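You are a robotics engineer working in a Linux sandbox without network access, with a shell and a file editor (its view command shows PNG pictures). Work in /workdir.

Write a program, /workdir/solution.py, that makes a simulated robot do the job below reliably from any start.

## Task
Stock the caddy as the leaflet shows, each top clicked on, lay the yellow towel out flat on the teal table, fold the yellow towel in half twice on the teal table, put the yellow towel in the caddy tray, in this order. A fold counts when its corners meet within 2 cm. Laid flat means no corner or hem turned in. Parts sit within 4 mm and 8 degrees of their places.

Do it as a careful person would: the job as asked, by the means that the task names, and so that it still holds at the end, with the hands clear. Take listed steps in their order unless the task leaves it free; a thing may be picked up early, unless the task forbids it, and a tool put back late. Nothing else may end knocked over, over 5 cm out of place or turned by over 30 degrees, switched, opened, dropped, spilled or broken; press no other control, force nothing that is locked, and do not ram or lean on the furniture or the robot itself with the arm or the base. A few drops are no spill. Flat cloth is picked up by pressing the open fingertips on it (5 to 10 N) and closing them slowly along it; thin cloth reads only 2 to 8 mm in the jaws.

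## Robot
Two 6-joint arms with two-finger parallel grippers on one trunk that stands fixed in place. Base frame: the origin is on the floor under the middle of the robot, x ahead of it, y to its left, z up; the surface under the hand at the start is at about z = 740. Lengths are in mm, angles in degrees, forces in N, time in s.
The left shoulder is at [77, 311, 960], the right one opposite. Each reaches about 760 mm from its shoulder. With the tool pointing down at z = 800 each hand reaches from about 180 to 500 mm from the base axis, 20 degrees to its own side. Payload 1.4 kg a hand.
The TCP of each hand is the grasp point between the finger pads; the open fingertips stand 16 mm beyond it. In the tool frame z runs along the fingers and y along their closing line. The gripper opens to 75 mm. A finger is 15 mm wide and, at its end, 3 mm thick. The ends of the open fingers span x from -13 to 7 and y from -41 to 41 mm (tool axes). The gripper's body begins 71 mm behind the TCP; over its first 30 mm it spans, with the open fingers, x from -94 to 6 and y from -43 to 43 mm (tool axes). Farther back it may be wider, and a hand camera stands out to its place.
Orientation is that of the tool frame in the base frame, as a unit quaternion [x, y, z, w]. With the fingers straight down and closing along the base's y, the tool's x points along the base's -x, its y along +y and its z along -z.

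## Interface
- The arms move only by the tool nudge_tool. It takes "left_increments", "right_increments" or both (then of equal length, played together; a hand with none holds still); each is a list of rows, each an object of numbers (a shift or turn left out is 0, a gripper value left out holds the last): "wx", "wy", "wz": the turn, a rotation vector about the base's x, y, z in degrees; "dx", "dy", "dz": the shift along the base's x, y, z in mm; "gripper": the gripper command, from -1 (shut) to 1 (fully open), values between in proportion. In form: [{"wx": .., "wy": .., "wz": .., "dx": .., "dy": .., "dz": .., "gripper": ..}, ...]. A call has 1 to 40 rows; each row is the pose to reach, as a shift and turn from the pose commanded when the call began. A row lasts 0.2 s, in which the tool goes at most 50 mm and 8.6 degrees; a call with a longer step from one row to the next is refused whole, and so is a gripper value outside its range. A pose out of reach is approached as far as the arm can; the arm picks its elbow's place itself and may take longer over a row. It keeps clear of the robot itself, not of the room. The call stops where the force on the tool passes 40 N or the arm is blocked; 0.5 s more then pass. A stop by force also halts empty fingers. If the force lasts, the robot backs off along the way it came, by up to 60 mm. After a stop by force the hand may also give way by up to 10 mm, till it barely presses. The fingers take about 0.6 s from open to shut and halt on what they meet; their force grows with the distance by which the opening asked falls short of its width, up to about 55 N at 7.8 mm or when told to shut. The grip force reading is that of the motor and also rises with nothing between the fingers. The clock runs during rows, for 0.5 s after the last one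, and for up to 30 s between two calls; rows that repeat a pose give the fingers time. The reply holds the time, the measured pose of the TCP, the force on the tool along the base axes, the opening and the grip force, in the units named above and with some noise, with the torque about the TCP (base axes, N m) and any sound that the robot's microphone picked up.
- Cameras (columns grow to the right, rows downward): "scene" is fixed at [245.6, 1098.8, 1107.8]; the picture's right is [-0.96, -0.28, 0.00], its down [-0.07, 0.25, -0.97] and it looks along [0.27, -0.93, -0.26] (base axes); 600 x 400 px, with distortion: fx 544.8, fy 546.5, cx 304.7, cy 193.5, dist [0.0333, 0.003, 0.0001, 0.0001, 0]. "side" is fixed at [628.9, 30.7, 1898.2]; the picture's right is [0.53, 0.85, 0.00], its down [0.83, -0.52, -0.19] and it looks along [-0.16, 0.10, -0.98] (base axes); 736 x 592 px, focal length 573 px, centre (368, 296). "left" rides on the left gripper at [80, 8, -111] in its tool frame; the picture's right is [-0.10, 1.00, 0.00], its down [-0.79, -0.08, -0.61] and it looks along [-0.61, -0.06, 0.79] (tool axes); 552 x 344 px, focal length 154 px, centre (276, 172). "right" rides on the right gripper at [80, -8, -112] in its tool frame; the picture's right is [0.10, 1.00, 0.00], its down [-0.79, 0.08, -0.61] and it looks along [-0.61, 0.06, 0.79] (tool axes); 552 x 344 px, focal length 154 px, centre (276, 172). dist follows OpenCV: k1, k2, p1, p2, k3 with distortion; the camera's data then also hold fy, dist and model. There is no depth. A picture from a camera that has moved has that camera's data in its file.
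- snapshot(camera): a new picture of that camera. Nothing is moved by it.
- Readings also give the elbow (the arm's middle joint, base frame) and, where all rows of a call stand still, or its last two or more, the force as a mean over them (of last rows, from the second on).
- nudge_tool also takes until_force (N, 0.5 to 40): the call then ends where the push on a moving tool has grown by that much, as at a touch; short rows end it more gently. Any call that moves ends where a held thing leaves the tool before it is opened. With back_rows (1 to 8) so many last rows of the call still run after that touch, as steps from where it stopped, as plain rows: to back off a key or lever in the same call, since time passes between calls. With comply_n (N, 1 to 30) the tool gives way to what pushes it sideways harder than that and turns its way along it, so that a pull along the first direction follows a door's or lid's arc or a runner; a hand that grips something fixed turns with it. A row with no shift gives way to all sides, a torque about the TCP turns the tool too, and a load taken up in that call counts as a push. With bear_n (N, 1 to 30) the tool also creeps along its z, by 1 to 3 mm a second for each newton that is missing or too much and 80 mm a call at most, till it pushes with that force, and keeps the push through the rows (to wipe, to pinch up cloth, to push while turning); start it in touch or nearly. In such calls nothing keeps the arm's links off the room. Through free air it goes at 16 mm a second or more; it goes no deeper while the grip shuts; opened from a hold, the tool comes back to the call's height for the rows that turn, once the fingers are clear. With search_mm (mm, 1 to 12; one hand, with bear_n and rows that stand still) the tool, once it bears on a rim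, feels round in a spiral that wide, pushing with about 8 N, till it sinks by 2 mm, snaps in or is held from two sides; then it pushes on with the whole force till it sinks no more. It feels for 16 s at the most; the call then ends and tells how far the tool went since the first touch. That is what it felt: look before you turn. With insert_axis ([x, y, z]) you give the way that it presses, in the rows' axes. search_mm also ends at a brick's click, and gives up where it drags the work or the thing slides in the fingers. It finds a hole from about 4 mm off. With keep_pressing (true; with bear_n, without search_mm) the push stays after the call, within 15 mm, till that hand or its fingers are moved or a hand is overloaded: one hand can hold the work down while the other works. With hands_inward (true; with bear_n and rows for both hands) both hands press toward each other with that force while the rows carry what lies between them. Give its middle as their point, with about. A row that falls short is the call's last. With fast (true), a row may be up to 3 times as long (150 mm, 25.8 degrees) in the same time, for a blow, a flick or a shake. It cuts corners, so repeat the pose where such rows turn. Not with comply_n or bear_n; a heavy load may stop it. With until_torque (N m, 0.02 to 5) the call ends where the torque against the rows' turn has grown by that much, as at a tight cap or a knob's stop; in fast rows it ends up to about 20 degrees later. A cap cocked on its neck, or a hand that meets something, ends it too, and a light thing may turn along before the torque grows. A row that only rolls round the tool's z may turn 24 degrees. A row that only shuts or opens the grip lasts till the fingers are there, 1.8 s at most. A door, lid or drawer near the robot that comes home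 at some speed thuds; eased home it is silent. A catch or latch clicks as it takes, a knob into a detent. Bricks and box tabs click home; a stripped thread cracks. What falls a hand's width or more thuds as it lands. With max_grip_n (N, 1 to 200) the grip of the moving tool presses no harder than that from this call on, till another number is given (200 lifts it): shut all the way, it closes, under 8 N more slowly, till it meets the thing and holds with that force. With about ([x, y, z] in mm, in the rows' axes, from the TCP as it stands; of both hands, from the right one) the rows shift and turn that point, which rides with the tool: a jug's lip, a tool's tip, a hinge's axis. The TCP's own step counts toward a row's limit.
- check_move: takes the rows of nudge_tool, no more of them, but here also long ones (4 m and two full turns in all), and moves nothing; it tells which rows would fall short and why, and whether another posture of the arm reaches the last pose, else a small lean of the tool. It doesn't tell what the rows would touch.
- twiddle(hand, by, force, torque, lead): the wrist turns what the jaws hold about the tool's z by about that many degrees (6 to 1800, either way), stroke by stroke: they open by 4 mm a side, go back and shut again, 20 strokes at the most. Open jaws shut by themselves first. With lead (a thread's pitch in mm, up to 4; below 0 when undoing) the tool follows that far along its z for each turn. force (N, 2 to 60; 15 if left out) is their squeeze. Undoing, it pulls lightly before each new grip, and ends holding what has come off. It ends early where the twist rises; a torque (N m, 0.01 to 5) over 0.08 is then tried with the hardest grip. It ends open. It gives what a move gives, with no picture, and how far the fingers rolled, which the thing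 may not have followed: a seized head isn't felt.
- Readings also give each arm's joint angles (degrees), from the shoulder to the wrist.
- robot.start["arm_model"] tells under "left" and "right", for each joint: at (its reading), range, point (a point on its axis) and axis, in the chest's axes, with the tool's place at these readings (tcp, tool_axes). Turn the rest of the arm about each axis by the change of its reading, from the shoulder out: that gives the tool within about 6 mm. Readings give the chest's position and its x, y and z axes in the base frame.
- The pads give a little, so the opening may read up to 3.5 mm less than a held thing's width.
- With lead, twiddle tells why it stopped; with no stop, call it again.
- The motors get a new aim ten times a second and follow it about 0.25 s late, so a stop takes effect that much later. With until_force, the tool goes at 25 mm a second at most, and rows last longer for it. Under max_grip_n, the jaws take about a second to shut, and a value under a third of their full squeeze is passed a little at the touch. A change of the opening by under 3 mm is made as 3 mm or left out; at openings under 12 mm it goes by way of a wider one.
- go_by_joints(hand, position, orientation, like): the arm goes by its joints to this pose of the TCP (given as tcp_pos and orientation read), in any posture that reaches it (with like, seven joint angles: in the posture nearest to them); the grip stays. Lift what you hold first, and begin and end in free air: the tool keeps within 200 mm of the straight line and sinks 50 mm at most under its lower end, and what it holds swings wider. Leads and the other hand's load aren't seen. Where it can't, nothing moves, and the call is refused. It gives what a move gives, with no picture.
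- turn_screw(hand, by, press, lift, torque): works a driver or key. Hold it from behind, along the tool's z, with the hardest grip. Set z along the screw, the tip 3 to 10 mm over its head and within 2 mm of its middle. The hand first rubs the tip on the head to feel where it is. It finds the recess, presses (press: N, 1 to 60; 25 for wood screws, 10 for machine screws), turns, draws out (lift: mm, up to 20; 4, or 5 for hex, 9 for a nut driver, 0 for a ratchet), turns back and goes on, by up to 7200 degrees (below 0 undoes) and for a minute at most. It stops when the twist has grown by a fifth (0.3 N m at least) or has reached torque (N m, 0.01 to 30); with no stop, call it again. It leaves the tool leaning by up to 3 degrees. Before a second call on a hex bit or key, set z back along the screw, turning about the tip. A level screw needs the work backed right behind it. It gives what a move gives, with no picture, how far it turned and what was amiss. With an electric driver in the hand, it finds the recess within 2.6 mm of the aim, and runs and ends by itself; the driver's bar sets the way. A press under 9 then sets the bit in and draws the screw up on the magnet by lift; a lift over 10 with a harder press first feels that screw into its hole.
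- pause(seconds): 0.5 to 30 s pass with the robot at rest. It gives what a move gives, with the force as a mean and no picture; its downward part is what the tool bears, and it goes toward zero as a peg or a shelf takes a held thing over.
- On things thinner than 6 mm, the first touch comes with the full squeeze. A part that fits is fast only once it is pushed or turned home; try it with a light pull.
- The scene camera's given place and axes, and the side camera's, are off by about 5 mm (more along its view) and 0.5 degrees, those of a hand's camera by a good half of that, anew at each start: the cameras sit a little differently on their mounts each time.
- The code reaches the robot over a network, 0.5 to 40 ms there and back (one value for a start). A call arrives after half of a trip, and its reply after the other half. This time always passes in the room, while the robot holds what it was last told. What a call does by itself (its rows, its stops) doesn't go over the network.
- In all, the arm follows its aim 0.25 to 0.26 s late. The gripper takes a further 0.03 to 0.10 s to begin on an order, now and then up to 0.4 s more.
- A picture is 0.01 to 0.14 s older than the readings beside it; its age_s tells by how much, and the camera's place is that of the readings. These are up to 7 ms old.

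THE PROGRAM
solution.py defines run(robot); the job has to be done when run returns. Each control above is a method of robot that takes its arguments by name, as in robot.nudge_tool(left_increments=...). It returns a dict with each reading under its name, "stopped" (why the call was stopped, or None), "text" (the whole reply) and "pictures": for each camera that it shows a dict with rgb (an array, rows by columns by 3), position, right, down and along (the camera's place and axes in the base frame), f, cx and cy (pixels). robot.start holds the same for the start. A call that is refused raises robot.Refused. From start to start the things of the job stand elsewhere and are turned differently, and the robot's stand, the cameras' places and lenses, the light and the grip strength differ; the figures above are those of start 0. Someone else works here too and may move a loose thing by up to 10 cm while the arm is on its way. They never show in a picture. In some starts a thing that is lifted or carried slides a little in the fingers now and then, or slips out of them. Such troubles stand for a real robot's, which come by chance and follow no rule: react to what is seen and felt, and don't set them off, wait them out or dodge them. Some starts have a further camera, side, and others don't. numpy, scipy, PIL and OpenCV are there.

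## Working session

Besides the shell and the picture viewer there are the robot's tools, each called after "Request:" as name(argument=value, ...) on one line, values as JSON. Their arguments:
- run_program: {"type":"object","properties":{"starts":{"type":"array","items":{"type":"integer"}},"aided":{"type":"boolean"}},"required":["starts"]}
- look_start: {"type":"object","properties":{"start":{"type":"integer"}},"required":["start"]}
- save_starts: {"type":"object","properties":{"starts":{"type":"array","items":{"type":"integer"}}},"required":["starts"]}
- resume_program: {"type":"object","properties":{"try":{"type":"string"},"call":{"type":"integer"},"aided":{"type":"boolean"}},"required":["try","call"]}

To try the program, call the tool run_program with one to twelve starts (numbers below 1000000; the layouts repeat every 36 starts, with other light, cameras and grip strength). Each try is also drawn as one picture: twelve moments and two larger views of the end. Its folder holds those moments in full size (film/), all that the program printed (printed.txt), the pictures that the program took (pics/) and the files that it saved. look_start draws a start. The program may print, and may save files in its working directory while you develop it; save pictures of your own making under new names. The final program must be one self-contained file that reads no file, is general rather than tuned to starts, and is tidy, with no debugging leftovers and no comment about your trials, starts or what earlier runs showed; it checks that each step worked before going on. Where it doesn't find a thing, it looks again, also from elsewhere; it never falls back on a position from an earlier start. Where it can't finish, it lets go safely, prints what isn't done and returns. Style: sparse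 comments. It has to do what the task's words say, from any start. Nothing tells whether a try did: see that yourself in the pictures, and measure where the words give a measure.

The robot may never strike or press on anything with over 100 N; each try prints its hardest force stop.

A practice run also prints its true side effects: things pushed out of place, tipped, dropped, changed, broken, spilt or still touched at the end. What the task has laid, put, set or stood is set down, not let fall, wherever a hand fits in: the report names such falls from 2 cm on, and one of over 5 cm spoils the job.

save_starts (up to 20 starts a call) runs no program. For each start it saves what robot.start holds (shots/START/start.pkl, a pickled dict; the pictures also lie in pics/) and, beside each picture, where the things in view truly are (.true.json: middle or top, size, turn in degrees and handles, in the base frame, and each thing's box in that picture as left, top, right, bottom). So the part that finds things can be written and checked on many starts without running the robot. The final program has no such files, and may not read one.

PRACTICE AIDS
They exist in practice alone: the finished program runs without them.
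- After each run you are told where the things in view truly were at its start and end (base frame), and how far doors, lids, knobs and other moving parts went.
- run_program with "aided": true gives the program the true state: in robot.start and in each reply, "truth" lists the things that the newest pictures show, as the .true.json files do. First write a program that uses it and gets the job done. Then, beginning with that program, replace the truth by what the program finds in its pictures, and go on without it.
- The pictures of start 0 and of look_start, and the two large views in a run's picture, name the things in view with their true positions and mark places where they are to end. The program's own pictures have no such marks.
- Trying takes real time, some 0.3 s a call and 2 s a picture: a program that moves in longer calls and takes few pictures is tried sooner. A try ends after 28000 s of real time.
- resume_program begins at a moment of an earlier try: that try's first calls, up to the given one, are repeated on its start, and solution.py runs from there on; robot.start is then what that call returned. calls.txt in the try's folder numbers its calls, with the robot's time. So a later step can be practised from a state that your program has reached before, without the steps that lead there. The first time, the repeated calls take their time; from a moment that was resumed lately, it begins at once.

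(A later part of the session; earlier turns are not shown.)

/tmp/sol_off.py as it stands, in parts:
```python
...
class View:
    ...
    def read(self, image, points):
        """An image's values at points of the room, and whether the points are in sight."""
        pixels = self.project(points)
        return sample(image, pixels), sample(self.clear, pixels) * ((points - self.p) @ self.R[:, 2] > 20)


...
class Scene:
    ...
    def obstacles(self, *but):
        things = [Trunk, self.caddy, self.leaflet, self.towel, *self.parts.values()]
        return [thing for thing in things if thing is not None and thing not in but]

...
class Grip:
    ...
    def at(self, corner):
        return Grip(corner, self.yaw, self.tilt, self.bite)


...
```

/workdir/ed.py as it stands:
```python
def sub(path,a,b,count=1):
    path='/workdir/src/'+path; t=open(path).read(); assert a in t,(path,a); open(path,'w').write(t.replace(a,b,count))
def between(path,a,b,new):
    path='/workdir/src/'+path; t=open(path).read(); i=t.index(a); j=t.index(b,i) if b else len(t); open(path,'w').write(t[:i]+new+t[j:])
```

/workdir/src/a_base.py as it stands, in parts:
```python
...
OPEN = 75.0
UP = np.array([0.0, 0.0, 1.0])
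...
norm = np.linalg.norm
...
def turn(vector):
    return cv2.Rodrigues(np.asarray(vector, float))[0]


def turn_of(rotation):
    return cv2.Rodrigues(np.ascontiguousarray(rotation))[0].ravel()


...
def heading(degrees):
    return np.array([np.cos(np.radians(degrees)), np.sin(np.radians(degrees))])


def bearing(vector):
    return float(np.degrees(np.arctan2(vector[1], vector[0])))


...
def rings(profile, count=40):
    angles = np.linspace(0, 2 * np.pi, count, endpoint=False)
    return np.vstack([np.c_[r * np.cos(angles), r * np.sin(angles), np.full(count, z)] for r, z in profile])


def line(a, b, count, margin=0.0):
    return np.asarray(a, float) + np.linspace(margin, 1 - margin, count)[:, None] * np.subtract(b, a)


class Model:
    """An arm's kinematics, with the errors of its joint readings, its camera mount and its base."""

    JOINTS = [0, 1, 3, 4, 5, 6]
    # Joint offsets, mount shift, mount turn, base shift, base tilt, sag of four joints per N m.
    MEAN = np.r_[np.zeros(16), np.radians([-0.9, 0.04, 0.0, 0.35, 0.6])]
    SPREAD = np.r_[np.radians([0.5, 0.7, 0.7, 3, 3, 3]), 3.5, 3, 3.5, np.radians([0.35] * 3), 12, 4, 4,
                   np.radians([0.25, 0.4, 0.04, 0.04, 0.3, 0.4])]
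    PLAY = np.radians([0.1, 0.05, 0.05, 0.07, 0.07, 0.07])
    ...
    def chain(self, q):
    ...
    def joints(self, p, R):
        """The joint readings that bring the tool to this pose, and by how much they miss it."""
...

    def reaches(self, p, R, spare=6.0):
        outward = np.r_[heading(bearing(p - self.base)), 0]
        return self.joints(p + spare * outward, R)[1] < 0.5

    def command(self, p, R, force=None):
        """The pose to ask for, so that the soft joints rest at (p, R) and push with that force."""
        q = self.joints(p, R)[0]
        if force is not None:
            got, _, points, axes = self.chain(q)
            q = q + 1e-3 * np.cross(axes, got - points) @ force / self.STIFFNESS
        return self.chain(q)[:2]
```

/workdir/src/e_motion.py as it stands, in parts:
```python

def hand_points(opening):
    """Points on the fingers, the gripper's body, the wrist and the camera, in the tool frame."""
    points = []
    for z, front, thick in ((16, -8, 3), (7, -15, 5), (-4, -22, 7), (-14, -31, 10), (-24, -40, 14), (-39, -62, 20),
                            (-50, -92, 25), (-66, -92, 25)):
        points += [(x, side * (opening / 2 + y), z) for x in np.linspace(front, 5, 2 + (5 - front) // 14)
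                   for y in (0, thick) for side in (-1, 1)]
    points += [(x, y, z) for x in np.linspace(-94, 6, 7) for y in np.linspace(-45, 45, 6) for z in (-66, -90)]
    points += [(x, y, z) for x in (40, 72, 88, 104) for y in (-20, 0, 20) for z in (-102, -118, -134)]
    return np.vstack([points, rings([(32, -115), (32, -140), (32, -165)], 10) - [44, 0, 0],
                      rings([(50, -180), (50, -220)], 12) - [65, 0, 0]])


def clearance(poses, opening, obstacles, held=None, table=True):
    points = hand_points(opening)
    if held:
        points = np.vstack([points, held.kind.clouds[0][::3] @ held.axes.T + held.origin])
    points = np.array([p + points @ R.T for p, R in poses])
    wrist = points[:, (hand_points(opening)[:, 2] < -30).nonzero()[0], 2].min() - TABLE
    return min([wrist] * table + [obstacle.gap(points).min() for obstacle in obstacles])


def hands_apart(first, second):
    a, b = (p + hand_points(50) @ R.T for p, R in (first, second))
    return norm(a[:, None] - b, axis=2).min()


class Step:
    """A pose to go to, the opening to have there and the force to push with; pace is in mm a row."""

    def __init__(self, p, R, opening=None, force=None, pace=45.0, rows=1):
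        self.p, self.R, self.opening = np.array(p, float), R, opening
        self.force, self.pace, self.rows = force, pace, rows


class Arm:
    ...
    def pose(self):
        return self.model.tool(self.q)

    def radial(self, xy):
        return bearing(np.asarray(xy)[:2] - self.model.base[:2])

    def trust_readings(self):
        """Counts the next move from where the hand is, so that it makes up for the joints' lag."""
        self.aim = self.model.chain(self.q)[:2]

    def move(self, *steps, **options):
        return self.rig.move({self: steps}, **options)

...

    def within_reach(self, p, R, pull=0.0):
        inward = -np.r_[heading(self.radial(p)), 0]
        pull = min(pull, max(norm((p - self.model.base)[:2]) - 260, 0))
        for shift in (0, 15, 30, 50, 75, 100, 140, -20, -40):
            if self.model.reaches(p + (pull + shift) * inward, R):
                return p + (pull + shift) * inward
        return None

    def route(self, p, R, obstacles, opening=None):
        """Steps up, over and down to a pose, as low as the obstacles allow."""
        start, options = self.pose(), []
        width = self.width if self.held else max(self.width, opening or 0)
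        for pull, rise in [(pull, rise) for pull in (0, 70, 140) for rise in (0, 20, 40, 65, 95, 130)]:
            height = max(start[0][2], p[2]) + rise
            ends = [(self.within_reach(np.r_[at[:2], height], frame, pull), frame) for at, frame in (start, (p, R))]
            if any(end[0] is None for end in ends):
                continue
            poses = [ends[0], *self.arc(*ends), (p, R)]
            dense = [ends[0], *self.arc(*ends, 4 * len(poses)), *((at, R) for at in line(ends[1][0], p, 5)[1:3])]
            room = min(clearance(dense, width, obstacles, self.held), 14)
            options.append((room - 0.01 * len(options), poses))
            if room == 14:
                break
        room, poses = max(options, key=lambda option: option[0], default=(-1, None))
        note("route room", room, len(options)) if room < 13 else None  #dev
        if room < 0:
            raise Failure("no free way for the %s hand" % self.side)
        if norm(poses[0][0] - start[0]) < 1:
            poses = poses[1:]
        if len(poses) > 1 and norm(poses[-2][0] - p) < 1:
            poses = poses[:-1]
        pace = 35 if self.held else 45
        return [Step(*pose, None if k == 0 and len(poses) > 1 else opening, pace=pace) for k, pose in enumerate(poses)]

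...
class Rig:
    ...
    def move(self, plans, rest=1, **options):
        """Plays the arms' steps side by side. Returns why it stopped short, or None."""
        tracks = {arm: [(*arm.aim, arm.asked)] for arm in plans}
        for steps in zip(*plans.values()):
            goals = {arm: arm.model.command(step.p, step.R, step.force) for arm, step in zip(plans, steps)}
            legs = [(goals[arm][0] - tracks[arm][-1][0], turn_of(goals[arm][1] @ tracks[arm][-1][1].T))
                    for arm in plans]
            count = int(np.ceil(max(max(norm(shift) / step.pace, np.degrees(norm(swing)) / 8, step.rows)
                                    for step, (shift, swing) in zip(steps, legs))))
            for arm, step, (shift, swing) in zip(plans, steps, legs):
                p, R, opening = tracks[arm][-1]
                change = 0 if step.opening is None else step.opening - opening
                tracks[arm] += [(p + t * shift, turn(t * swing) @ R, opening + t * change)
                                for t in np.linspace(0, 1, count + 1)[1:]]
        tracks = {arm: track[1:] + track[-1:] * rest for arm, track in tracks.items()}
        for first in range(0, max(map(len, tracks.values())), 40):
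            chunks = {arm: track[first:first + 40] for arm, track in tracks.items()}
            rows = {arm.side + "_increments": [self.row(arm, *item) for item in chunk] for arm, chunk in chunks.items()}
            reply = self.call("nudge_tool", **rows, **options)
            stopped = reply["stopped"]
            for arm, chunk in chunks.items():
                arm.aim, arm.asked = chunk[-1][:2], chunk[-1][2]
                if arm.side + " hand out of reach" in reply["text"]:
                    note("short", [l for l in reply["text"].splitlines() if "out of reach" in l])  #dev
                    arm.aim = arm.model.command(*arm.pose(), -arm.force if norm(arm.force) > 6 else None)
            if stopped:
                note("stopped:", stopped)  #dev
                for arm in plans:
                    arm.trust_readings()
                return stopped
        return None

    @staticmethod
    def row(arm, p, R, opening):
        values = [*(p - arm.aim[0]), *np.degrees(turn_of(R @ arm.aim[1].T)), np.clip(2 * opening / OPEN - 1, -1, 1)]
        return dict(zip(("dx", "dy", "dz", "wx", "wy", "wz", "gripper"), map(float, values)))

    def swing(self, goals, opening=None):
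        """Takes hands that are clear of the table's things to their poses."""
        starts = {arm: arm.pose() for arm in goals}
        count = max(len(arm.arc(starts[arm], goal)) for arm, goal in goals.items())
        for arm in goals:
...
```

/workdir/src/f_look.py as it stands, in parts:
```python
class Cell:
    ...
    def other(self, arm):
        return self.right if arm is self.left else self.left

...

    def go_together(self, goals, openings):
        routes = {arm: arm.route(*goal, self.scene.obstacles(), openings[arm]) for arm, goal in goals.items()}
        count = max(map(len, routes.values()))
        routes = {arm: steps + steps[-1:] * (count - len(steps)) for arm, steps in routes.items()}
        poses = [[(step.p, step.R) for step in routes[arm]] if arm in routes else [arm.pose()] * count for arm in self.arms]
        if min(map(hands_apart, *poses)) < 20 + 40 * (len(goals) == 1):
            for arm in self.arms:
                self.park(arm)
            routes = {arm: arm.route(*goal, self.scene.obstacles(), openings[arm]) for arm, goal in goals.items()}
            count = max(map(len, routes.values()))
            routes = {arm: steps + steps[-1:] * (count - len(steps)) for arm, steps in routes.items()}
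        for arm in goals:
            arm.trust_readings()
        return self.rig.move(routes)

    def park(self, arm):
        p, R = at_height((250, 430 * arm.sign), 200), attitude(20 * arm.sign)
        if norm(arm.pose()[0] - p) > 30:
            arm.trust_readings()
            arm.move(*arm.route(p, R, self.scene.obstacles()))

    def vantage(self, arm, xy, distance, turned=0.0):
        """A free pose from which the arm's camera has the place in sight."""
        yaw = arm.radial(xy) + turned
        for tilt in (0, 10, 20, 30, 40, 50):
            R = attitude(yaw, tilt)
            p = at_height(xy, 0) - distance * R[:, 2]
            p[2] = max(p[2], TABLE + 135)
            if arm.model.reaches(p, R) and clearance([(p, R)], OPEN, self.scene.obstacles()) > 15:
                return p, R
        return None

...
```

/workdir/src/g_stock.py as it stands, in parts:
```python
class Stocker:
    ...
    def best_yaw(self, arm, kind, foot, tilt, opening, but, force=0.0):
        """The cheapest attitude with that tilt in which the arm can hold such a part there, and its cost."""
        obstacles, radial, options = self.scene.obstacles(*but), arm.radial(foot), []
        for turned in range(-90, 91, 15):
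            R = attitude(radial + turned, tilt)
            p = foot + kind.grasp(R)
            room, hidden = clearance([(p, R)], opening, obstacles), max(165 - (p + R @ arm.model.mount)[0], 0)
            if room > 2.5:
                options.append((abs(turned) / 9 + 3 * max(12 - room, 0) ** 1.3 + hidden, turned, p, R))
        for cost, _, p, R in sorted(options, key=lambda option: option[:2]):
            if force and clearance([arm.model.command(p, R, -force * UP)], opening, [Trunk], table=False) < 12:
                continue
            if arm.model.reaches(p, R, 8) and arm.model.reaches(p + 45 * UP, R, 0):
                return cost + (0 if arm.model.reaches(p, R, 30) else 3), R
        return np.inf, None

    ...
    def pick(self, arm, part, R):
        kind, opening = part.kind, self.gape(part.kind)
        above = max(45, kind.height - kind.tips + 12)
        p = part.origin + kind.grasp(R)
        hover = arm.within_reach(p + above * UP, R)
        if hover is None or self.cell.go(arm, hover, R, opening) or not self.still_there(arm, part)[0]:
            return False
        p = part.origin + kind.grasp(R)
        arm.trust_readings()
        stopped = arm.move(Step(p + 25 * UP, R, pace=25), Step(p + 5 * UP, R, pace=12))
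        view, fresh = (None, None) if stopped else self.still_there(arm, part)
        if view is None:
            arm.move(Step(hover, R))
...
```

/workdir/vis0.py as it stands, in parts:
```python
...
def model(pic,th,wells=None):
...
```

View /workdir/v/a.png

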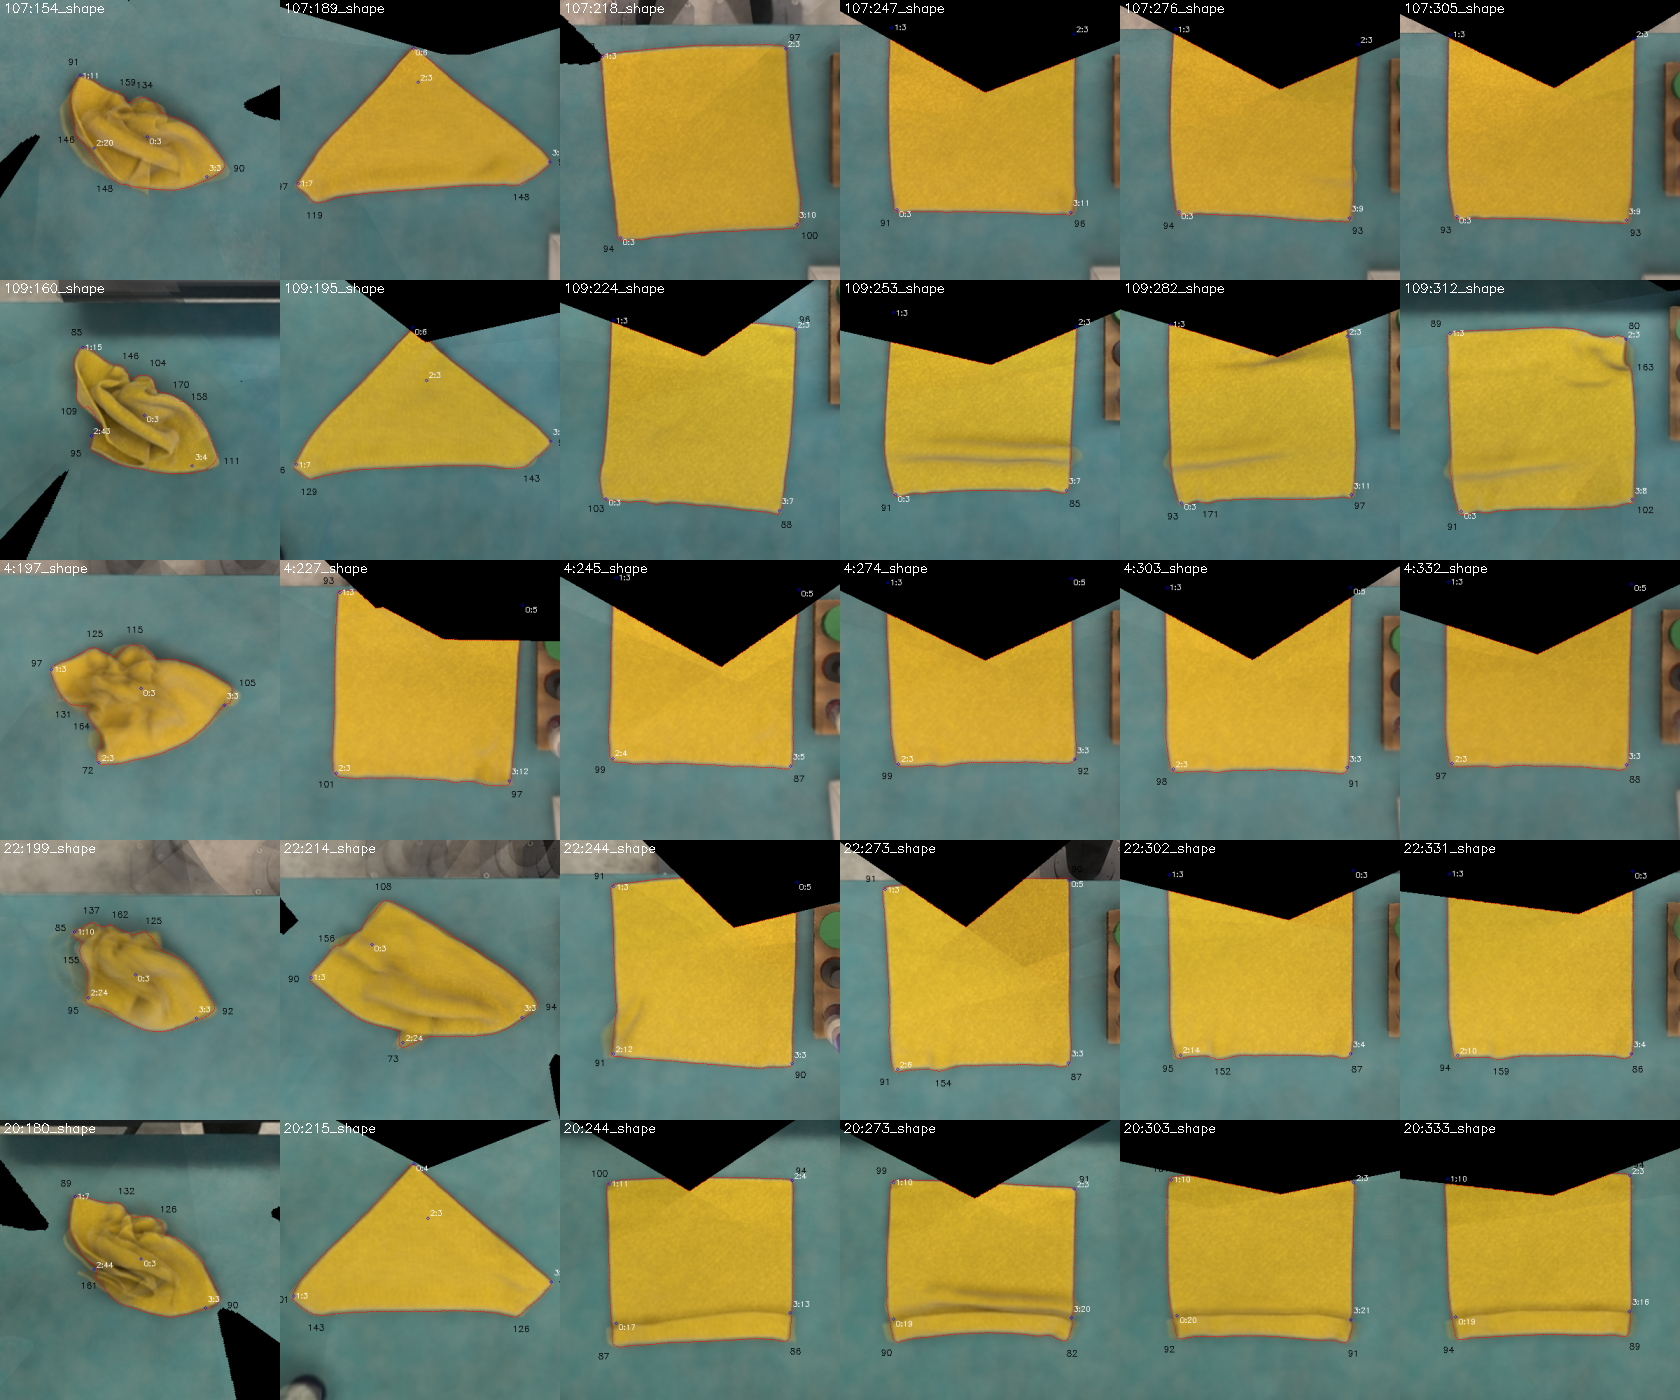

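```bash
cd /workdir; for r in 15 12 1; do echo == $r; grep -B4 -A0 -m1 "REFUSED\|route room -" runs/011_start$r/notes.txt | cut -c1-260; done; tail -3 runs/011_start1/notes.txt | cut -c1-200; grep -A12 Traceback runs/011_start15/notes.txt | grep "line" | cut -c1-120;  grep -A14 Traceback runs/011_start12/notes.txt | grep "line" | cut -c1-120; cat mock.py
```

```text
== 15
[369 532s 1183r] pair 3.63 [257.2 -54.4] [565.3 -59.3] 30.13
[369 532s 1183r] pair 3.61 [ 256.6 -390.4] [ 563.6 -383.6] inf
[369 532s 1184r] pair 3.61 [ 563.6 -383.6] [ 256.6 -390.4] inf
[370 536s 1189r] short ['left hand out of reach, approached as far as the arm can: row 3 (row 3: joint 4 at its end (1 is at the shoulder); short by 1.0 mm and 4.0 degrees)']
[371 536s 1189r] REFUSED row 1 steps farther than a row can; nothing moved
== 12
[240 336s 655r] take left yaw -71.55 tilt 37 aligned 0.87 [ 235.3 -303. ] moved [-0. -0.] angle 94.42 true 1 at [3.2 3.5 3. ]
[240 336s 655r] take right yaw 97.64 tilt 0 aligned 0.71 [ 567.9 -284.4] moved [-3.  -0.6] angle 91.63 true 2 at [-2.4  3.5  3. ]
[241 338s 656r] short ['left hand out of reach, approached as far as the arm can: row 1 (row 1: the arm would meet the other arm; short by 42.0 mm and 3.0 degrees)']
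[242 339s 658r] short ['left hand out of reach, approached as far as the arm can: row 2 (row 2: the arm would meet the other arm; short by 7.0 mm and 0.0 degrees)']
[243 339s 659r] REFUSED row 1 steps farther than a row can; nothing moved
== 1
[148 201s 342r] short ['right hand out of reach, approached as far as the arm can: row 10 (row 10: joint 4 at its end (1 is at the shoulder); short by 7.0 mm and 7.0 degrees)']
[150 201s 345r] shape (354 -293 3) (233 -403 15) (391 -388 43) (445 -207 4) open 0.29 top 66.00 area 0.37
[151 203s 347r] short ['left hand out of reach, approached as far as the arm can: row 3 (row 3: joint 4 at its end (1 is at the shoulder); short by 7.0 mm and 3.0 degrees)']
[153 203s 349r] shape (354 -293 3) (233 -403 15) (391 -388 43) (445 -207 4) open 0.29 top 66.00 area 0.38
[153 203s 350r] route room -1 0
[151 203s 347r] short ['left hand out of reach, approached as far as the arm can: row 3 (row 3: joint 4 at its end (1 is at the shoulder); short by 7.0 mm and 3.0 degrees)']
[153 203s 349r] shape (354 -293 3) (233 -403 15) (391 -388 43) (445 -207 4) open 0.29 top 66.00 area 0.38
[153 203s 350r] route room -1 0
  File "solution.py", line 2152, in run
  File "solution.py", line 2103, in run
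  File "solution.py", line 1891, in run
  File "solution.py", line 1913, in flatten
  File "solution.py", line 2152, in run
  File "solution.py", line 2103, in run
  File "solution.py", line 1891, in run
  File "solution.py", line 1913, in flatten
  File "solution.py", line 1945, in improve
from surveys import *
import time
m=module()
d=pickle.load(open('cache/009_start0.pkl','rb'))
start0=pickle.load(open('shots/0/start.pkl','rb'))
class Mock:
    class Refused(Exception): pass
    def __init__(s,caddy):
        s.start=start0; s.M={k:m.Model(start0,k) for k in ('left','right')}
        s.q={k:np.radians(start0[k+'_joint angles'])[m.Model.JOINTS] for k in s.M}; s.cmd={k:s.M[k].chain(s.q[k])[:2] for k in s.M}
        s.w={k:75. for k in s.M}; s.near=caddy[0]-169; s.poly=None; s.t=0; s.worst=99; s.apart=999
    def reading(s):
        r={'stopped':None,'text':'','heard':'','time':s.t}
        for k,M in s.M.items():
            r[k+'_joint angles']=list(np.degrees(np.insert(s.q[k],2,0))); r[k+'_tcp_pos']=M.chain(s.q[k])[0]; r[k+'_grip_width']=max(s.w[k],4); r[k+'_contact_force']=[0,0,0]
        return r
    def nudge_tool(s,**a):
        n=0
        for k,M in s.M.items():
            rows=a.get(k+'_increments')
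            if not rows: continue
            prev=np.zeros(6); n=len(rows)
            for row in rows:
                v=np.array([row.get(x,0) for x in ('dx','dy','dz','wx','wy','wz')])
                assert m.norm((v-prev)[:3])<=50 and m.norm((v-prev)[3:])<=8.6,(v,prev); prev=v
            p,R=s.cmd[k]; s.cmd[k]=(p+v[:3],m.turn(np.radians(v[3:]))@R); s.w[k]=(row['gripper']+1)*37.5
            e=M.errors; M.errors=e*0; s.q[k],miss=M.joints(*s.cmd[k]); M.errors=e
            if miss>2: print('MISS',k,miss,s.cmd[k][0])
        s.t+=n*.2+.5; m.DEV['time']=s.t; m.DEV['n']+=1
        s.apart=min(s.apart,m.hands_apart(*[s.M[k].tool(s.q[k]) for k in s.M]))
        return s.reading()
    def snapshot(s,camera):
        p,R,_=s.M[camera].camera(s.q[camera]); im=np.zeros((344,552,3),np.uint8)+90
        px=np.dstack(np.meshgrid(np.arange(552)+.5,np.arange(344)+.5)); rays=(px-[276,172])/154@R[:,:2].T+R[:,2]
        t=(743-p[2])/np.minimum(rays[...,2],-1e-3); xy=p[:2]+t[...,None]*rays[...,:2]
        im[(xy[...,0]>s.near)&(xy[...,0]<s.near+676)&(np.abs(xy[...,1])<1000)]=(80,112,110)
        mask=np.zeros((1200,2000),np.uint8); cv2.fillPoly(mask,[np.int32((s.poly+[0,1000])[:,::-1])],255)
        im[m.sample(mask,xy[...,::-1]+[1000,0])>128]=(190,160,25)
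        return {'pictures':{camera:dict(rgb=im,f=154.,cx=276.,cy=172.)}}
def rect(c,a,b,yaw=0): return np.array([[a,b],[-a,b],[-a,-b],[a,-b]])/2@m.turn([0,0,np.radians(yaw)])[:2,:2].T+c
def trial(caddy,towel,verbose=False):
    rob=Mock(caddy); m.DEV['n']=0; cell=m.Cell(rob); sc=cell.scene; sc.caddy=m.Caddy(caddy); sc.register=lambda v:None; sc.edges['near']=m.TableEdge((rob.near,0),(-1,0),1300)
    for a in cell.arms: a.model.fingers=1
    for n in ('bottle','applicator','tin'): sc.parts[n]=m.Part(n,sc.caddy.well(n),8)
    sc.leaflet=m.Leaflet((caddy[0]+150,caddy[1]),0)
    rob.poly=np.array([[-50,-150],[-70,-60],[-60,40],[0,160],[100,60],[120,-70],[50,-90]])+towel; sc.towel=m.Heap(rob.poly)
    m.held=lambda *a:None; m.show=lambda *a:None
    h=m.Folder(cell); lg=h.let_go
    def let_go(arms,*a):
        who=sys._getframe(1).f_code.co_name; tips=[h.tip(a) for a in arms]; lg(arms,*a); print('   released in',who,tips)
        c=rob.poly.mean(0)
        if who=='drag': rob.poly=rob.poly+tips[0][:2]-rob.poly[3]
        elif who=='hang_out': rob.poly=rect([tips[0][0]-138,(tips[0][1]+tips[1][1])/2 if tips[0][1]-tips[1][1]<320 else tips[0][1]-135],303,303,2)
        elif who=='fold_over' and len(tips)==2: rob.poly=rect(c+[74*np.sign(tips[0][0]-c[0]),0],155,303,2)
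        elif who=='fold_over': rob.poly=rect(c+[0,74],155,155,2)
    h.let_go=let_go
    tip=h.tip
    def limited(arm):
        p=tip(arm)
        if arm is h.right and p[2]>1000: p[1]=max(p[1],tip(h.left)[1]-270)
        return p
    h.tip=limited
    t=time.time(); h.run(); print(caddy,'sim',rob.t,'calls',m.DEV['n'],'cpu',time.time()-t,'apart',rob.apart)
if __name__=='__main__':
    for c,t in (((420,155),(380,-400)),((470,305),(506,-260)),((320,405),(371,-170)),((320,155),(350,-427))): trial(c,np.array(t))
```

```bash
cd /workdir; for r in 20 109; do echo == $r; awk '/checkpoint flatten/{c++} c>=2 && c<=3' runs/011_start$r/notes.txt | grep -v "agrees\|short\|pair" | cut -c1-200; done
```

```text
== 20
[206 290s 568r] checkpoint flatten
[209 292s 573r] shape (339 -96 4) (575 -311 3) (436 -71 3) (550 150 7) open 0.63 top 18.00 area 0.79
[212 293s 578r] shape (339 -96 4) (575 -311 3) (436 -71 3) (550 150 7) open 0.63 top 18.00 area 0.79
[215 295s 582r] shape (339 -96 4) (575 -311 3) (436 -71 3) (550 150 7) open 0.63 top 18.00 area 0.79
[215 295s 582r] flat? [405.   91.6 329.6 325.1] stray 26.24 area 0.79 [101.4 126.2  89.3  92.1]
[218 300s 589r] take left yaw -40.90 tilt 10 aligned 0.71 [550.7 153.1] moved [ 5.2 -3.1] angle 88.73 true 3 at [-5.9 -0.5  7. ]
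[218 300s 589r] take right yaw -41.11 tilt 0 aligned 0.71 [337.8 -98.5] moved [ 0.7 -0.1] angle 87.62 true 0 at [0.6 2.1 4. ]
[220 312s 624r] shut [(3.9, array([4. , 4.4, 0.8]), array([2. , 0.1, 8.3])), (4.5, array([-2.6, -4.7,  1.7]), array([-0.3, -1. ,  9.6]))]
[223 313s 635r] taken [('left', 3.9, array([543., 120.,  10.])), ('right', 4.5, array([367., -85.,  10.]))] (357 -78 11) (575 -311 3) (434 -71 3) (536 127 27)
[226 318s 653r] hanging [('left', 3.9, array([295., 135., 376.])), ('right', 4.5, array([ 294., -134.,  376.]))] (292 -134 375) (304 -164 105) (275 157 110) (286 139 392)
[227 320s 657r] stretch 288.05 286.27 [ 0.6  0.7 -1.5] [0.8 1.6 1.5]
[228 321s 662r] stretch 310.27 295.37 [-0.7 -1.1 -1.4] [ 0.7  3.6 -0.3]
[231 321s 665r] taut [('left', 4.2, array([296., 124., 378.])), ('right', 4.5, array([ 294., -172.,  380.]))] (291 -170 379) (318 -191 110) (286 130 112) (287 128 395)
[234 329s 693r] laid [('left', 3.9, array([552., 117.,  10.])), ('right', 4.5, array([ 551., -170.,    8.]))] (545 -168 8) (296 -193 11) (292 133 4) (543 118 29)
[235 332s 699r] checkpoint flatten
[238 334s 703r] shape (545 -181 17) (297 -193 11) (291 133 4) (527 130 13) open 0.86 top 19.00 area 0.82
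[241 336s 707r] shape (545 -181 17) (297 -193 11) (291 133 4) (527 130 13) open 0.86 top 19.00 area 0.93
[244 338s 711r] shape (545 -181 17) (297 -193 11) (291 133 4) (527 130 13) open 0.86 top 19.00 area 1.05
[244 338s 711r] flat? [295.2 315.2 290.8 332.5] stray 17.19 area 1.05 [100.8  87.6  86.2  94.6]
[247 343s 719r] take left yaw -7.44 tilt 18 aligned 0.71 [579.5 127.8] moved [-0.8  0.5] angle 88.17 true 3 at [-51.7   1.2  13. ]
[247 343s 719r] take right yaw 4.95 tilt 18 aligned 0.71 [ 588.9 -187.2] moved [0.3 3.6] angle 84.32 true 0 at [-44.2   2.1  17. ]
[249 354s 753r] shut [(4.2, array([1.1, 6.3, 0.9]), array([-1.9,  2.1,  8.9])), (4.5, array([ 2. , -6.6,  3.8]), array([-3.4, -1.3,  9.6]))]
[252 356s 760r] taken [('left', 4.2, array([562.,  99.,   9.])), ('right', 4.5, array([ 578., -157.,    7.]))] (569 -159 43) (301 -194 11) (291 132 4) (534 102 41)
[255 361s 778r] hanging [('left', 4.2, array([295., 124., 374.])), ('right', 4.5, array([ 294., -126.,  374.]))] (287 -135 410) (284 -156 114) (338 160 122) (265 131 404)
[256 362s 783r] stretch 272.13 271.54 [ 0.6 -2.1  0. ] [0.7 0.1 0.9]
[257 364s 787r] stretch 295.54 284.73 [ 0.9 -1.1  0.6] [1.3 2.9 1.6]
[260 364s 791r] taut [('left', 4.2, array([295., 125., 376.])), ('right', 4.5, array([ 296., -160.,  375.]))] (285 -169 410) (288 -177 112) (329 143 120) (265 132 405)
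[263 372s 818r] laid [('left', 4.2, array([553., 122.,   5.])), ('right', 4.5, array([ 555., -154.,    8.]))] (551 -155 46) (282 -176 10) (294 147 3) (527 127 41)
== 109
[186 234s 503r] checkpoint flatten
[189 237s 510r] shape (335 -126 6) (580 -334 7) (429 -101 3) (538 120 4) open 0.58 top 20.00 area 0.70
[192 238s 513r] shape (335 -126 6) (580 -334 7) (429 -101 3) (538 120 4) open 0.58 top 20.00 area 0.72
[195 240s 517r] shape (335 -126 6) (580 -334 7) (429 -101 3) (538 120 4) open 0.58 top 20.00 area 0.74
[195 240s 517r] flat? [323.2  37.9 439.6 325.1] stray 35.50 area 0.74 [ 96.2  96.1 129.2  90.1]
[198 244s 524r] take left yaw -32.18 tilt 10 aligned 0.87 [541.3 124.1] moved [ 3.3 -1.8] angle 90.39 true 3 at [-6.1 -2.5  4. ]
[198 244s 524r] take right yaw -41.32 tilt 0 aligned 0.71 [ 340.2 -131.2] moved [-4.8  3.4] angle 96.05 true 0 at [0.1 1.7 6. ]
[200 256s 556r] shut [(4.8, array([3.5, 4.4, 0.9]), array([0.2, 1.4, 8.3])), (3.8, array([-2.2, -4.5,  3.2]), array([-1.2, -2. , 10.4]))]
[203 257s 565r] taken [('left', 4.8, array([532.,  91.,   9.])), ('right', 3.8, array([ 364., -112.,    9.]))] (363 -110 23) (569 -334 5) (428 -100 3) (522 99 9)
[206 262s 582r] hanging [('left', 4.5, array([297.,  85., 379.])), ('right', 3.5, array([ 294., -177.,  377.]))] (294 -179 392) (347 -194 90) (337 104 107) (286 86 378)
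[207 263s 588r] stretch 282.86 280.75 [ 1.7 -1.1  0.7] [-0.4  0.6  0.5]
[208 265s 593r] stretch 304.75 287.11 [ 1.3 -2.3  2. ] [-0.3  3.6  0.6]
[211 265s 596r] taut [('left', 4.8, array([297.,  77., 383.])), ('right', 3.5, array([ 294., -211.,  379.]))] (294 -212 395) (356 -213 94) (337 87 110) (286 75 382)
[214 273s 628r] laid [('left', 4.8, array([553.,  73.,   9.])), ('right', 3.5, array([ 554., -208.,    9.]))] (555 -205 24) (284 -222 3) (299 105 3) (540 72 10)
[215 275s 637r] checkpoint flatten
[218 277s 642r] shape (604 -238 3) (286 -225 3) (302 100 3) (625 71 7) open 0.98 top 10.00 area 0.89
[221 279s 645r] shape (604 -238 3) (286 -225 3) (302 100 3) (625 71 7) open 0.98 top 10.00 area 0.97
[224 280s 649r] shape (604 -238 3) (286 -225 3) (302 100 3) (625 71 7) open 0.98 top 10.00 area 1.11
[224 280s 649r] flat? [319.1 318.7 335.4 331.5] stray 56.19 area 1.11 [ 70.8 103.4  88.1  96.9]
[227 285s 656r] take left yaw -9.68 tilt 31 aligned 0.71 [633.6  73.3] moved [ 0.3 -0. ] angle 86.74 true 3 at [-8.5 -2.4  7. ]
[227 285s 656r] take right yaw 2.94 tilt 18 aligned 0.71 [ 607.4 -244.3] moved [0.4 1.6] angle 102.28 true 0 at [-3.3  4.6  3. ]
[229 297s 685r] shut [(4.8, array([1.6, 5.6, 0.9]), array([-3.6,  2.3,  9.3])), (4.5, array([ 1.9, -4.2,  2.6]), array([-0.1, -1.4,  7.9]))]
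[232 298s 693r] taken [('left', 4.5, array([617.,  45.,   9.])), ('right', 4.2, array([ 595., -211.,   10.]))] (602 -212 9) (285 -223 3) (311 102 3) (619 46 19)
[235 303s 711r] hanging [('left', 4.5, array([295.,  81., 375.])), ('right', 4.2, array([ 297., -172.,  376.]))] (306 -171 377) (293 -194 77) (310 123 95) (301 84 385)
[236 305s 715r] stretch 277.66 272.16 [ 1.7 -1.9  1.1] [0.6 1.5 1.1]
[237 306s 719r] stretch 296.16 280.53 [ 0.9 -0.8 -0.5] [1.1 2.7 0.7]
[240 306s 722r] taut [('left', 4.8, array([297.,  78., 378.])), ('right', 4.2, array([ 297., -203.,  379.]))] (306 -200 380) (288 -214 79) (296 108 95) (301 79 387)
[243 314s 748r] laid [('left', 4.5, array([553.,  71.,   7.])), ('right', 4.2, array([ 555., -199.,    6.]))] (562 -196 4) (244 -216 3) (268 110 3) (556 70 15)
```

```bash
cd /workdir; cat ed.py; cp -r src src_v011; cat > e1.py <<'E'
from ed import *
sub('src/a_base.py','''    def reaches(self, p, R, spare=6.0):
        outward = np.r_[heading(bearing(p - self.base)), 0]
        return self.joints(p + spare * outward, R)[1] < 0.5
''','''    def bend(self, p, R):
        """The elbow's angle at this pose, or 0 where it is out of reach. A stretched arm shakes and reads badly."""
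        q, miss = self.joints(p, R)
        return np.degrees(q[2]) * (miss < 0.5)

    def reaches(self, p, R, bend=25.0):
        return self.bend(p, R) > bend

    def body(self, p, R):
        """Points on the hand and on the forearm at this pose."""
        elbow, wrist = self.chain(self.joints(p, R)[0])[2][2:4]
        around = rings([(45, 0), (30, 35), (30, -35)], 6)
        return np.vstack([p + hand_points(50) @ R.T, (line(elbow, wrist, 6)[:, None] + around).reshape(-1, 3)])
''')
s=open('src/e_motion.py').read()
i,j=s.index('def hand_points'),s.index('def clearance')
hp=s[i:j]
open('src/e_motion.py','w').write(s[:i]+s[j:])
sub('src/a_base.py','class Model:',hp+'class Model:')
between('src/e_motion.py','def hands_apart','class Step','''def apart(first, second):
    return norm(first[:, None] - second, axis=2).min()


def glide(start, end, count):
    """Even steps from one (place, attitude, opening) to another."""
    swing = turn_of(end[1] @ start[1].T)
    return [(start[0] + t * (end[0] - start[0]), turn(t * swing) @ start[1], start[2] + t * (end[2] - start[2]))
            for t in np.linspace(0, 1, count + 1)[1:]]


def rows_for(start, end, pace):
    return max(norm(end[0] - start[0]) / pace, np.degrees(norm(turn_of(end[1] @ start[1].T))) / 8, 1)


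''')
between('src/e_motion.py','        for steps in zip(*plans.values()):','            rows = {arm.side','''        for steps in zip(*plans.values()):
            legs = [(track[-1], (*arm.model.command(step.p, step.R, step.force),
                                 track[-1][2] if step.opening is None else step.opening))
                    for (arm, track), step in zip(tracks.items(), steps)]
            count = np.ceil(max(max(rows_for(*leg, step.pace), step.rows) for step, leg in zip(steps, legs)))
            for track, leg in zip(tracks.values(), legs):
                track += glide(*leg, int(count))
        tracks = {arm: track[1:] + track[-1:] * rest for arm, track in tracks.items()}
        while any(tracks.values()):
            count = np.ceil(max(rows_for(arm.aim, track[0], 48) - 0.01 for arm, track in tracks.items()))
            tracks = {arm: glide((*arm.aim, arm.asked), track[0], int(count)) + track[1:] for arm, track in tracks.items()}
            chunks = {arm: track[:40] for arm, track in tracks.items()}
            tracks = {arm: track[40:] for arm, track in tracks.items()}
''')
sub('src/e_motion.py','''    def route(self, p, R, obstacles, opening=None):''','''    def swung(self, R, xy, degrees):
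        """The attitude with its fingers swung away from the arm's base."""
        return turn(np.radians(degrees) * np.r_[heading(self.radial(xy) - 90), 0]) @ R

    def raised(self, p, R, height, pull):
        for frame in (self.swung(R, p, degrees) for degrees in (0, 15, 30)):
            place = self.within_reach(np.r_[p[:2], height], frame, pull)
            if place is not None:
                return place, frame
        return None

    def route(self, p, R, obstacles, opening=None):''')
sub('src/e_motion.py','''            ends = [(self.within_reach(np.r_[at[:2], height], frame, pull), frame) for at, frame in (start, (p, R))]
            if any(end[0] is None for end in ends):''','''            ends = [self.raised(*pose, height, pull) for pose in (start, (p, R))]
            if None in ends:''')
sub('src/e_motion.py','''            if self.model.reaches(p + (pull + shift) * inward, R):''','''            if self.model.reaches(p + (pull + shift) * inward, R, bend):''')
sub('src/e_motion.py','def within_reach(self, p, R, pull=0.0):','def within_reach(self, p, R, pull=0.0, bend=35.0):')
sub('src/e_motion.py','''            if norm(poses[0][0] - start[0]) < 1:
'''[4:],'''        if norm(poses[0][0] - start[0]) < 1 and np.allclose(poses[0][1], start[1]):
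''')
sub('src/e_motion.py','''        if len(poses) > 1 and norm(poses[-2][0] - p) < 1:''','''        if len(poses) > 1 and norm(poses[-2][0] - p) < 1 and np.allclose(poses[-2][1], R):''')
between('src/f_look.py','    def go_together','    def park','''    def routes(self, goals):
        """Routes of equal length for the hands, and how near they come to each other."""
        routes = {arm: arm.route(*goal, self.scene.obstacles(), OPEN) for arm, goal in goals.items()}
        count = max(map(len, routes.values()))
        routes = {arm: steps + steps[-1:] * (count - len(steps)) for arm, steps in routes.items()}
        bodies = [[arm.model.body(step.p, step.R) for step in routes[arm]] if arm in routes
                  else [arm.model.body(*arm.pose())] * count for arm in self.arms]
        return routes, min(map(apart, *bodies))

    def go_together(self, goals):
        routes, room = self.routes(goals)
        if room < 25 + 35 * (len(goals) == 1):
            for arm in self.arms:
                self.park(arm)
            routes = self.routes(goals)[0]
        for arm in goals:
            arm.trust_readings()
        return self.rig.move(routes)

''')
sub('src/f_look.py','if arm.model.reaches(p, R) and clearance([(p, R)], OPEN, self.scene.obstacles()) > 15:','if arm.model.reaches(p, R, 48) and clearance([(p, R)], OPEN, self.scene.obstacles()) > 15:')
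between('src/g_stock.py','        for cost, _, p, R in sorted(options','    @staticmethod\n    def gape','''        best = (np.inf, None)
        for cost, _, p, R in sorted(options, key=lambda option: option[:2]):
            if cost >= best[0]:
                break
            if force and clearance([arm.model.command(p, R, -force * UP)], opening, [Trunk], table=False) < 12:
                continue
            bend = min(arm.model.bend(p, R), arm.model.bend(p + 45 * UP, R) + 6)
            cost += 0.8 * max(56 - bend, 0)
            if bend > 20 and cost < best[0]:
                best = (cost, R)
        return best

''')
sub('src/g_stock.py','hover = arm.within_reach(p + above * UP, R)','hover = arm.within_reach(p + above * UP, R, bend=14)')
E
python3 e1.py; grep -n "hands_apart\|go_together\|reaches(" src/*.py | cut -c1-150; cat t18.py
```

```text
def sub(path,a,b,count=1):
    path='/workdir/src/'+path; t=open(path).read(); assert a in t,(path,a); open(path,'w').write(t.replace(a,b,count))
def between(path,a,b,new):
    path='/workdir/src/'+path; t=open(path).read(); i=t.index(a); j=t.index(b,i) if b else len(t); open(path,'w').write(t[:i]+new+t[j:])
src/a_base.py:158:    def reaches(self, p, R, spare=6.0):
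src/e_motion.py:25:def hands_apart(first, second):
src/e_motion.py:97:            if self.model.reaches(p + (pull + shift) * inward, R):
src/f_look.py:94:    def go_together(self, goals, openings):
src/f_look.py:99:        if min(map(hands_apart, *poses)) < 20 + 40 * (len(goals) == 1):
src/f_look.py:122:            if arm.model.reaches(p, R) and clearance([(p, R)], OPEN, self.scene.obstacles()) > 15:
src/g_stock.py:53:            if arm.model.reaches(p, R, 8) and arm.model.reaches(p + 45 * UP, R, 0):
src/g_stock.py:54:                return cost + (0 if arm.model.reaches(p, R, 30) else 3), R
src/i_towel.py:47:                if arm.model.reaches(p, R) and clearance([(p, R)], OPEN, self.scene.obstacles()) > 20:
src/i_towel.py:59:                self.cell.go_together(goals, dict.fromkeys(goals, OPEN))
src/i_towel.py:102:                if arm.model.reaches(*pose, 12):
src/i_towel.py:117:            if hands_apart(tip_pose(left.anchor, 0, left.R), tip_pose(right.anchor, 0, right.R)) > 35:
src/i_towel.py:125:        if self.cell.go_together(goals, dict.fromkeys(goals, OPEN)):
src/i_towel.py:167:            if arm.model.reaches(*pose, 12):
from off import *; import time
m=module()
for st in (0,2,3,4,15,18,20,22,24,27,28,32):
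    c=m.Cell(Replay(f'007_start{st}',m)); m.note=lambda *a:None; c.survey(); S=m.Stocker(c); t=time.time(); out=[]
    class Stop(Exception): pass
    def pick(arm,part,R): out.append('%s:relay %s t%d'%(part.name,arm.side[0],round(np.degrees(np.arccos(-R[2,2]))))); return True
    def sd(arm,xy,R): c.scene.parts[name]=m.Part(name,xy)
    S.pick=pick; S.set_down=sd
    for b,tp in S.PAIRS:
        for name,base in((b,None),(tp,b)):
            for k in range(3):
                pl=S.plan_direct(c.scene.parts[name],base)
                if pl: break
                try: S.relay(c.scene.parts[name])
                except m.Failure as e: out.append(str(e)); break
            g=S.goal(name,base)[0]; c.scene.parts[name]=m.Part(name,g,g[2]-740)
            if pl: out.append('%s t%d y%d>%d'%(name[:3],round(np.degrees(np.arccos(-pl[1][2,2]))),m.bearing(pl[1][:,1])-90,m.bearing(pl[2][:,1])-90))
    print(st,'%.0fs'%(time.time()-t),' | '.join(out))Traceback (most recent call last):
  File "/workdir/e1.py", line 2, in <module>
    sub('src/a_base.py','''    def reaches(self, p, R, spare=6.0):
    ~~~^^^^^^^^^^^^^^^^^^^^^^^^^^^^^^^^^^^^^^^^^^^^^^^^^^^^^^^^^^^
            outward = np.r_[heading(bearing(p - self.base)), 0]
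            ^^^^^^^^^^^^^^^^^^^^^^^^^^^^^^^^^^^^^^^^^^^^^^^^^^^
    ...<13 lines>...
            return np.vstack([p + hand_points(50) @ R.T, (line(elbow, wrist, 6)[:, None] + around).reshape(-1, 3)])
            ^^^^^^^^^^^^^^^^^^^^^^^^^^^^^^^^^^^^^^^^^^^^^^^^^^^^^^^^^^^^^^^^^^^^^^^^^^^^^^^^^^^^^^^^^^^^^^^^^^^^^^^
    ''')
    ^^^^
  File "/workdir/ed.py", line 2, in sub
    path='/workdir/src/'+path; t=open(path).read(); assert a in t,(path,a); open(path,'w').write(t.replace(a,b,count))
                                 ~~~~^^^^^^
FileNotFoundError: [Errno 2] No such file or directory: '/workdir/src/src/a_base.py'
```

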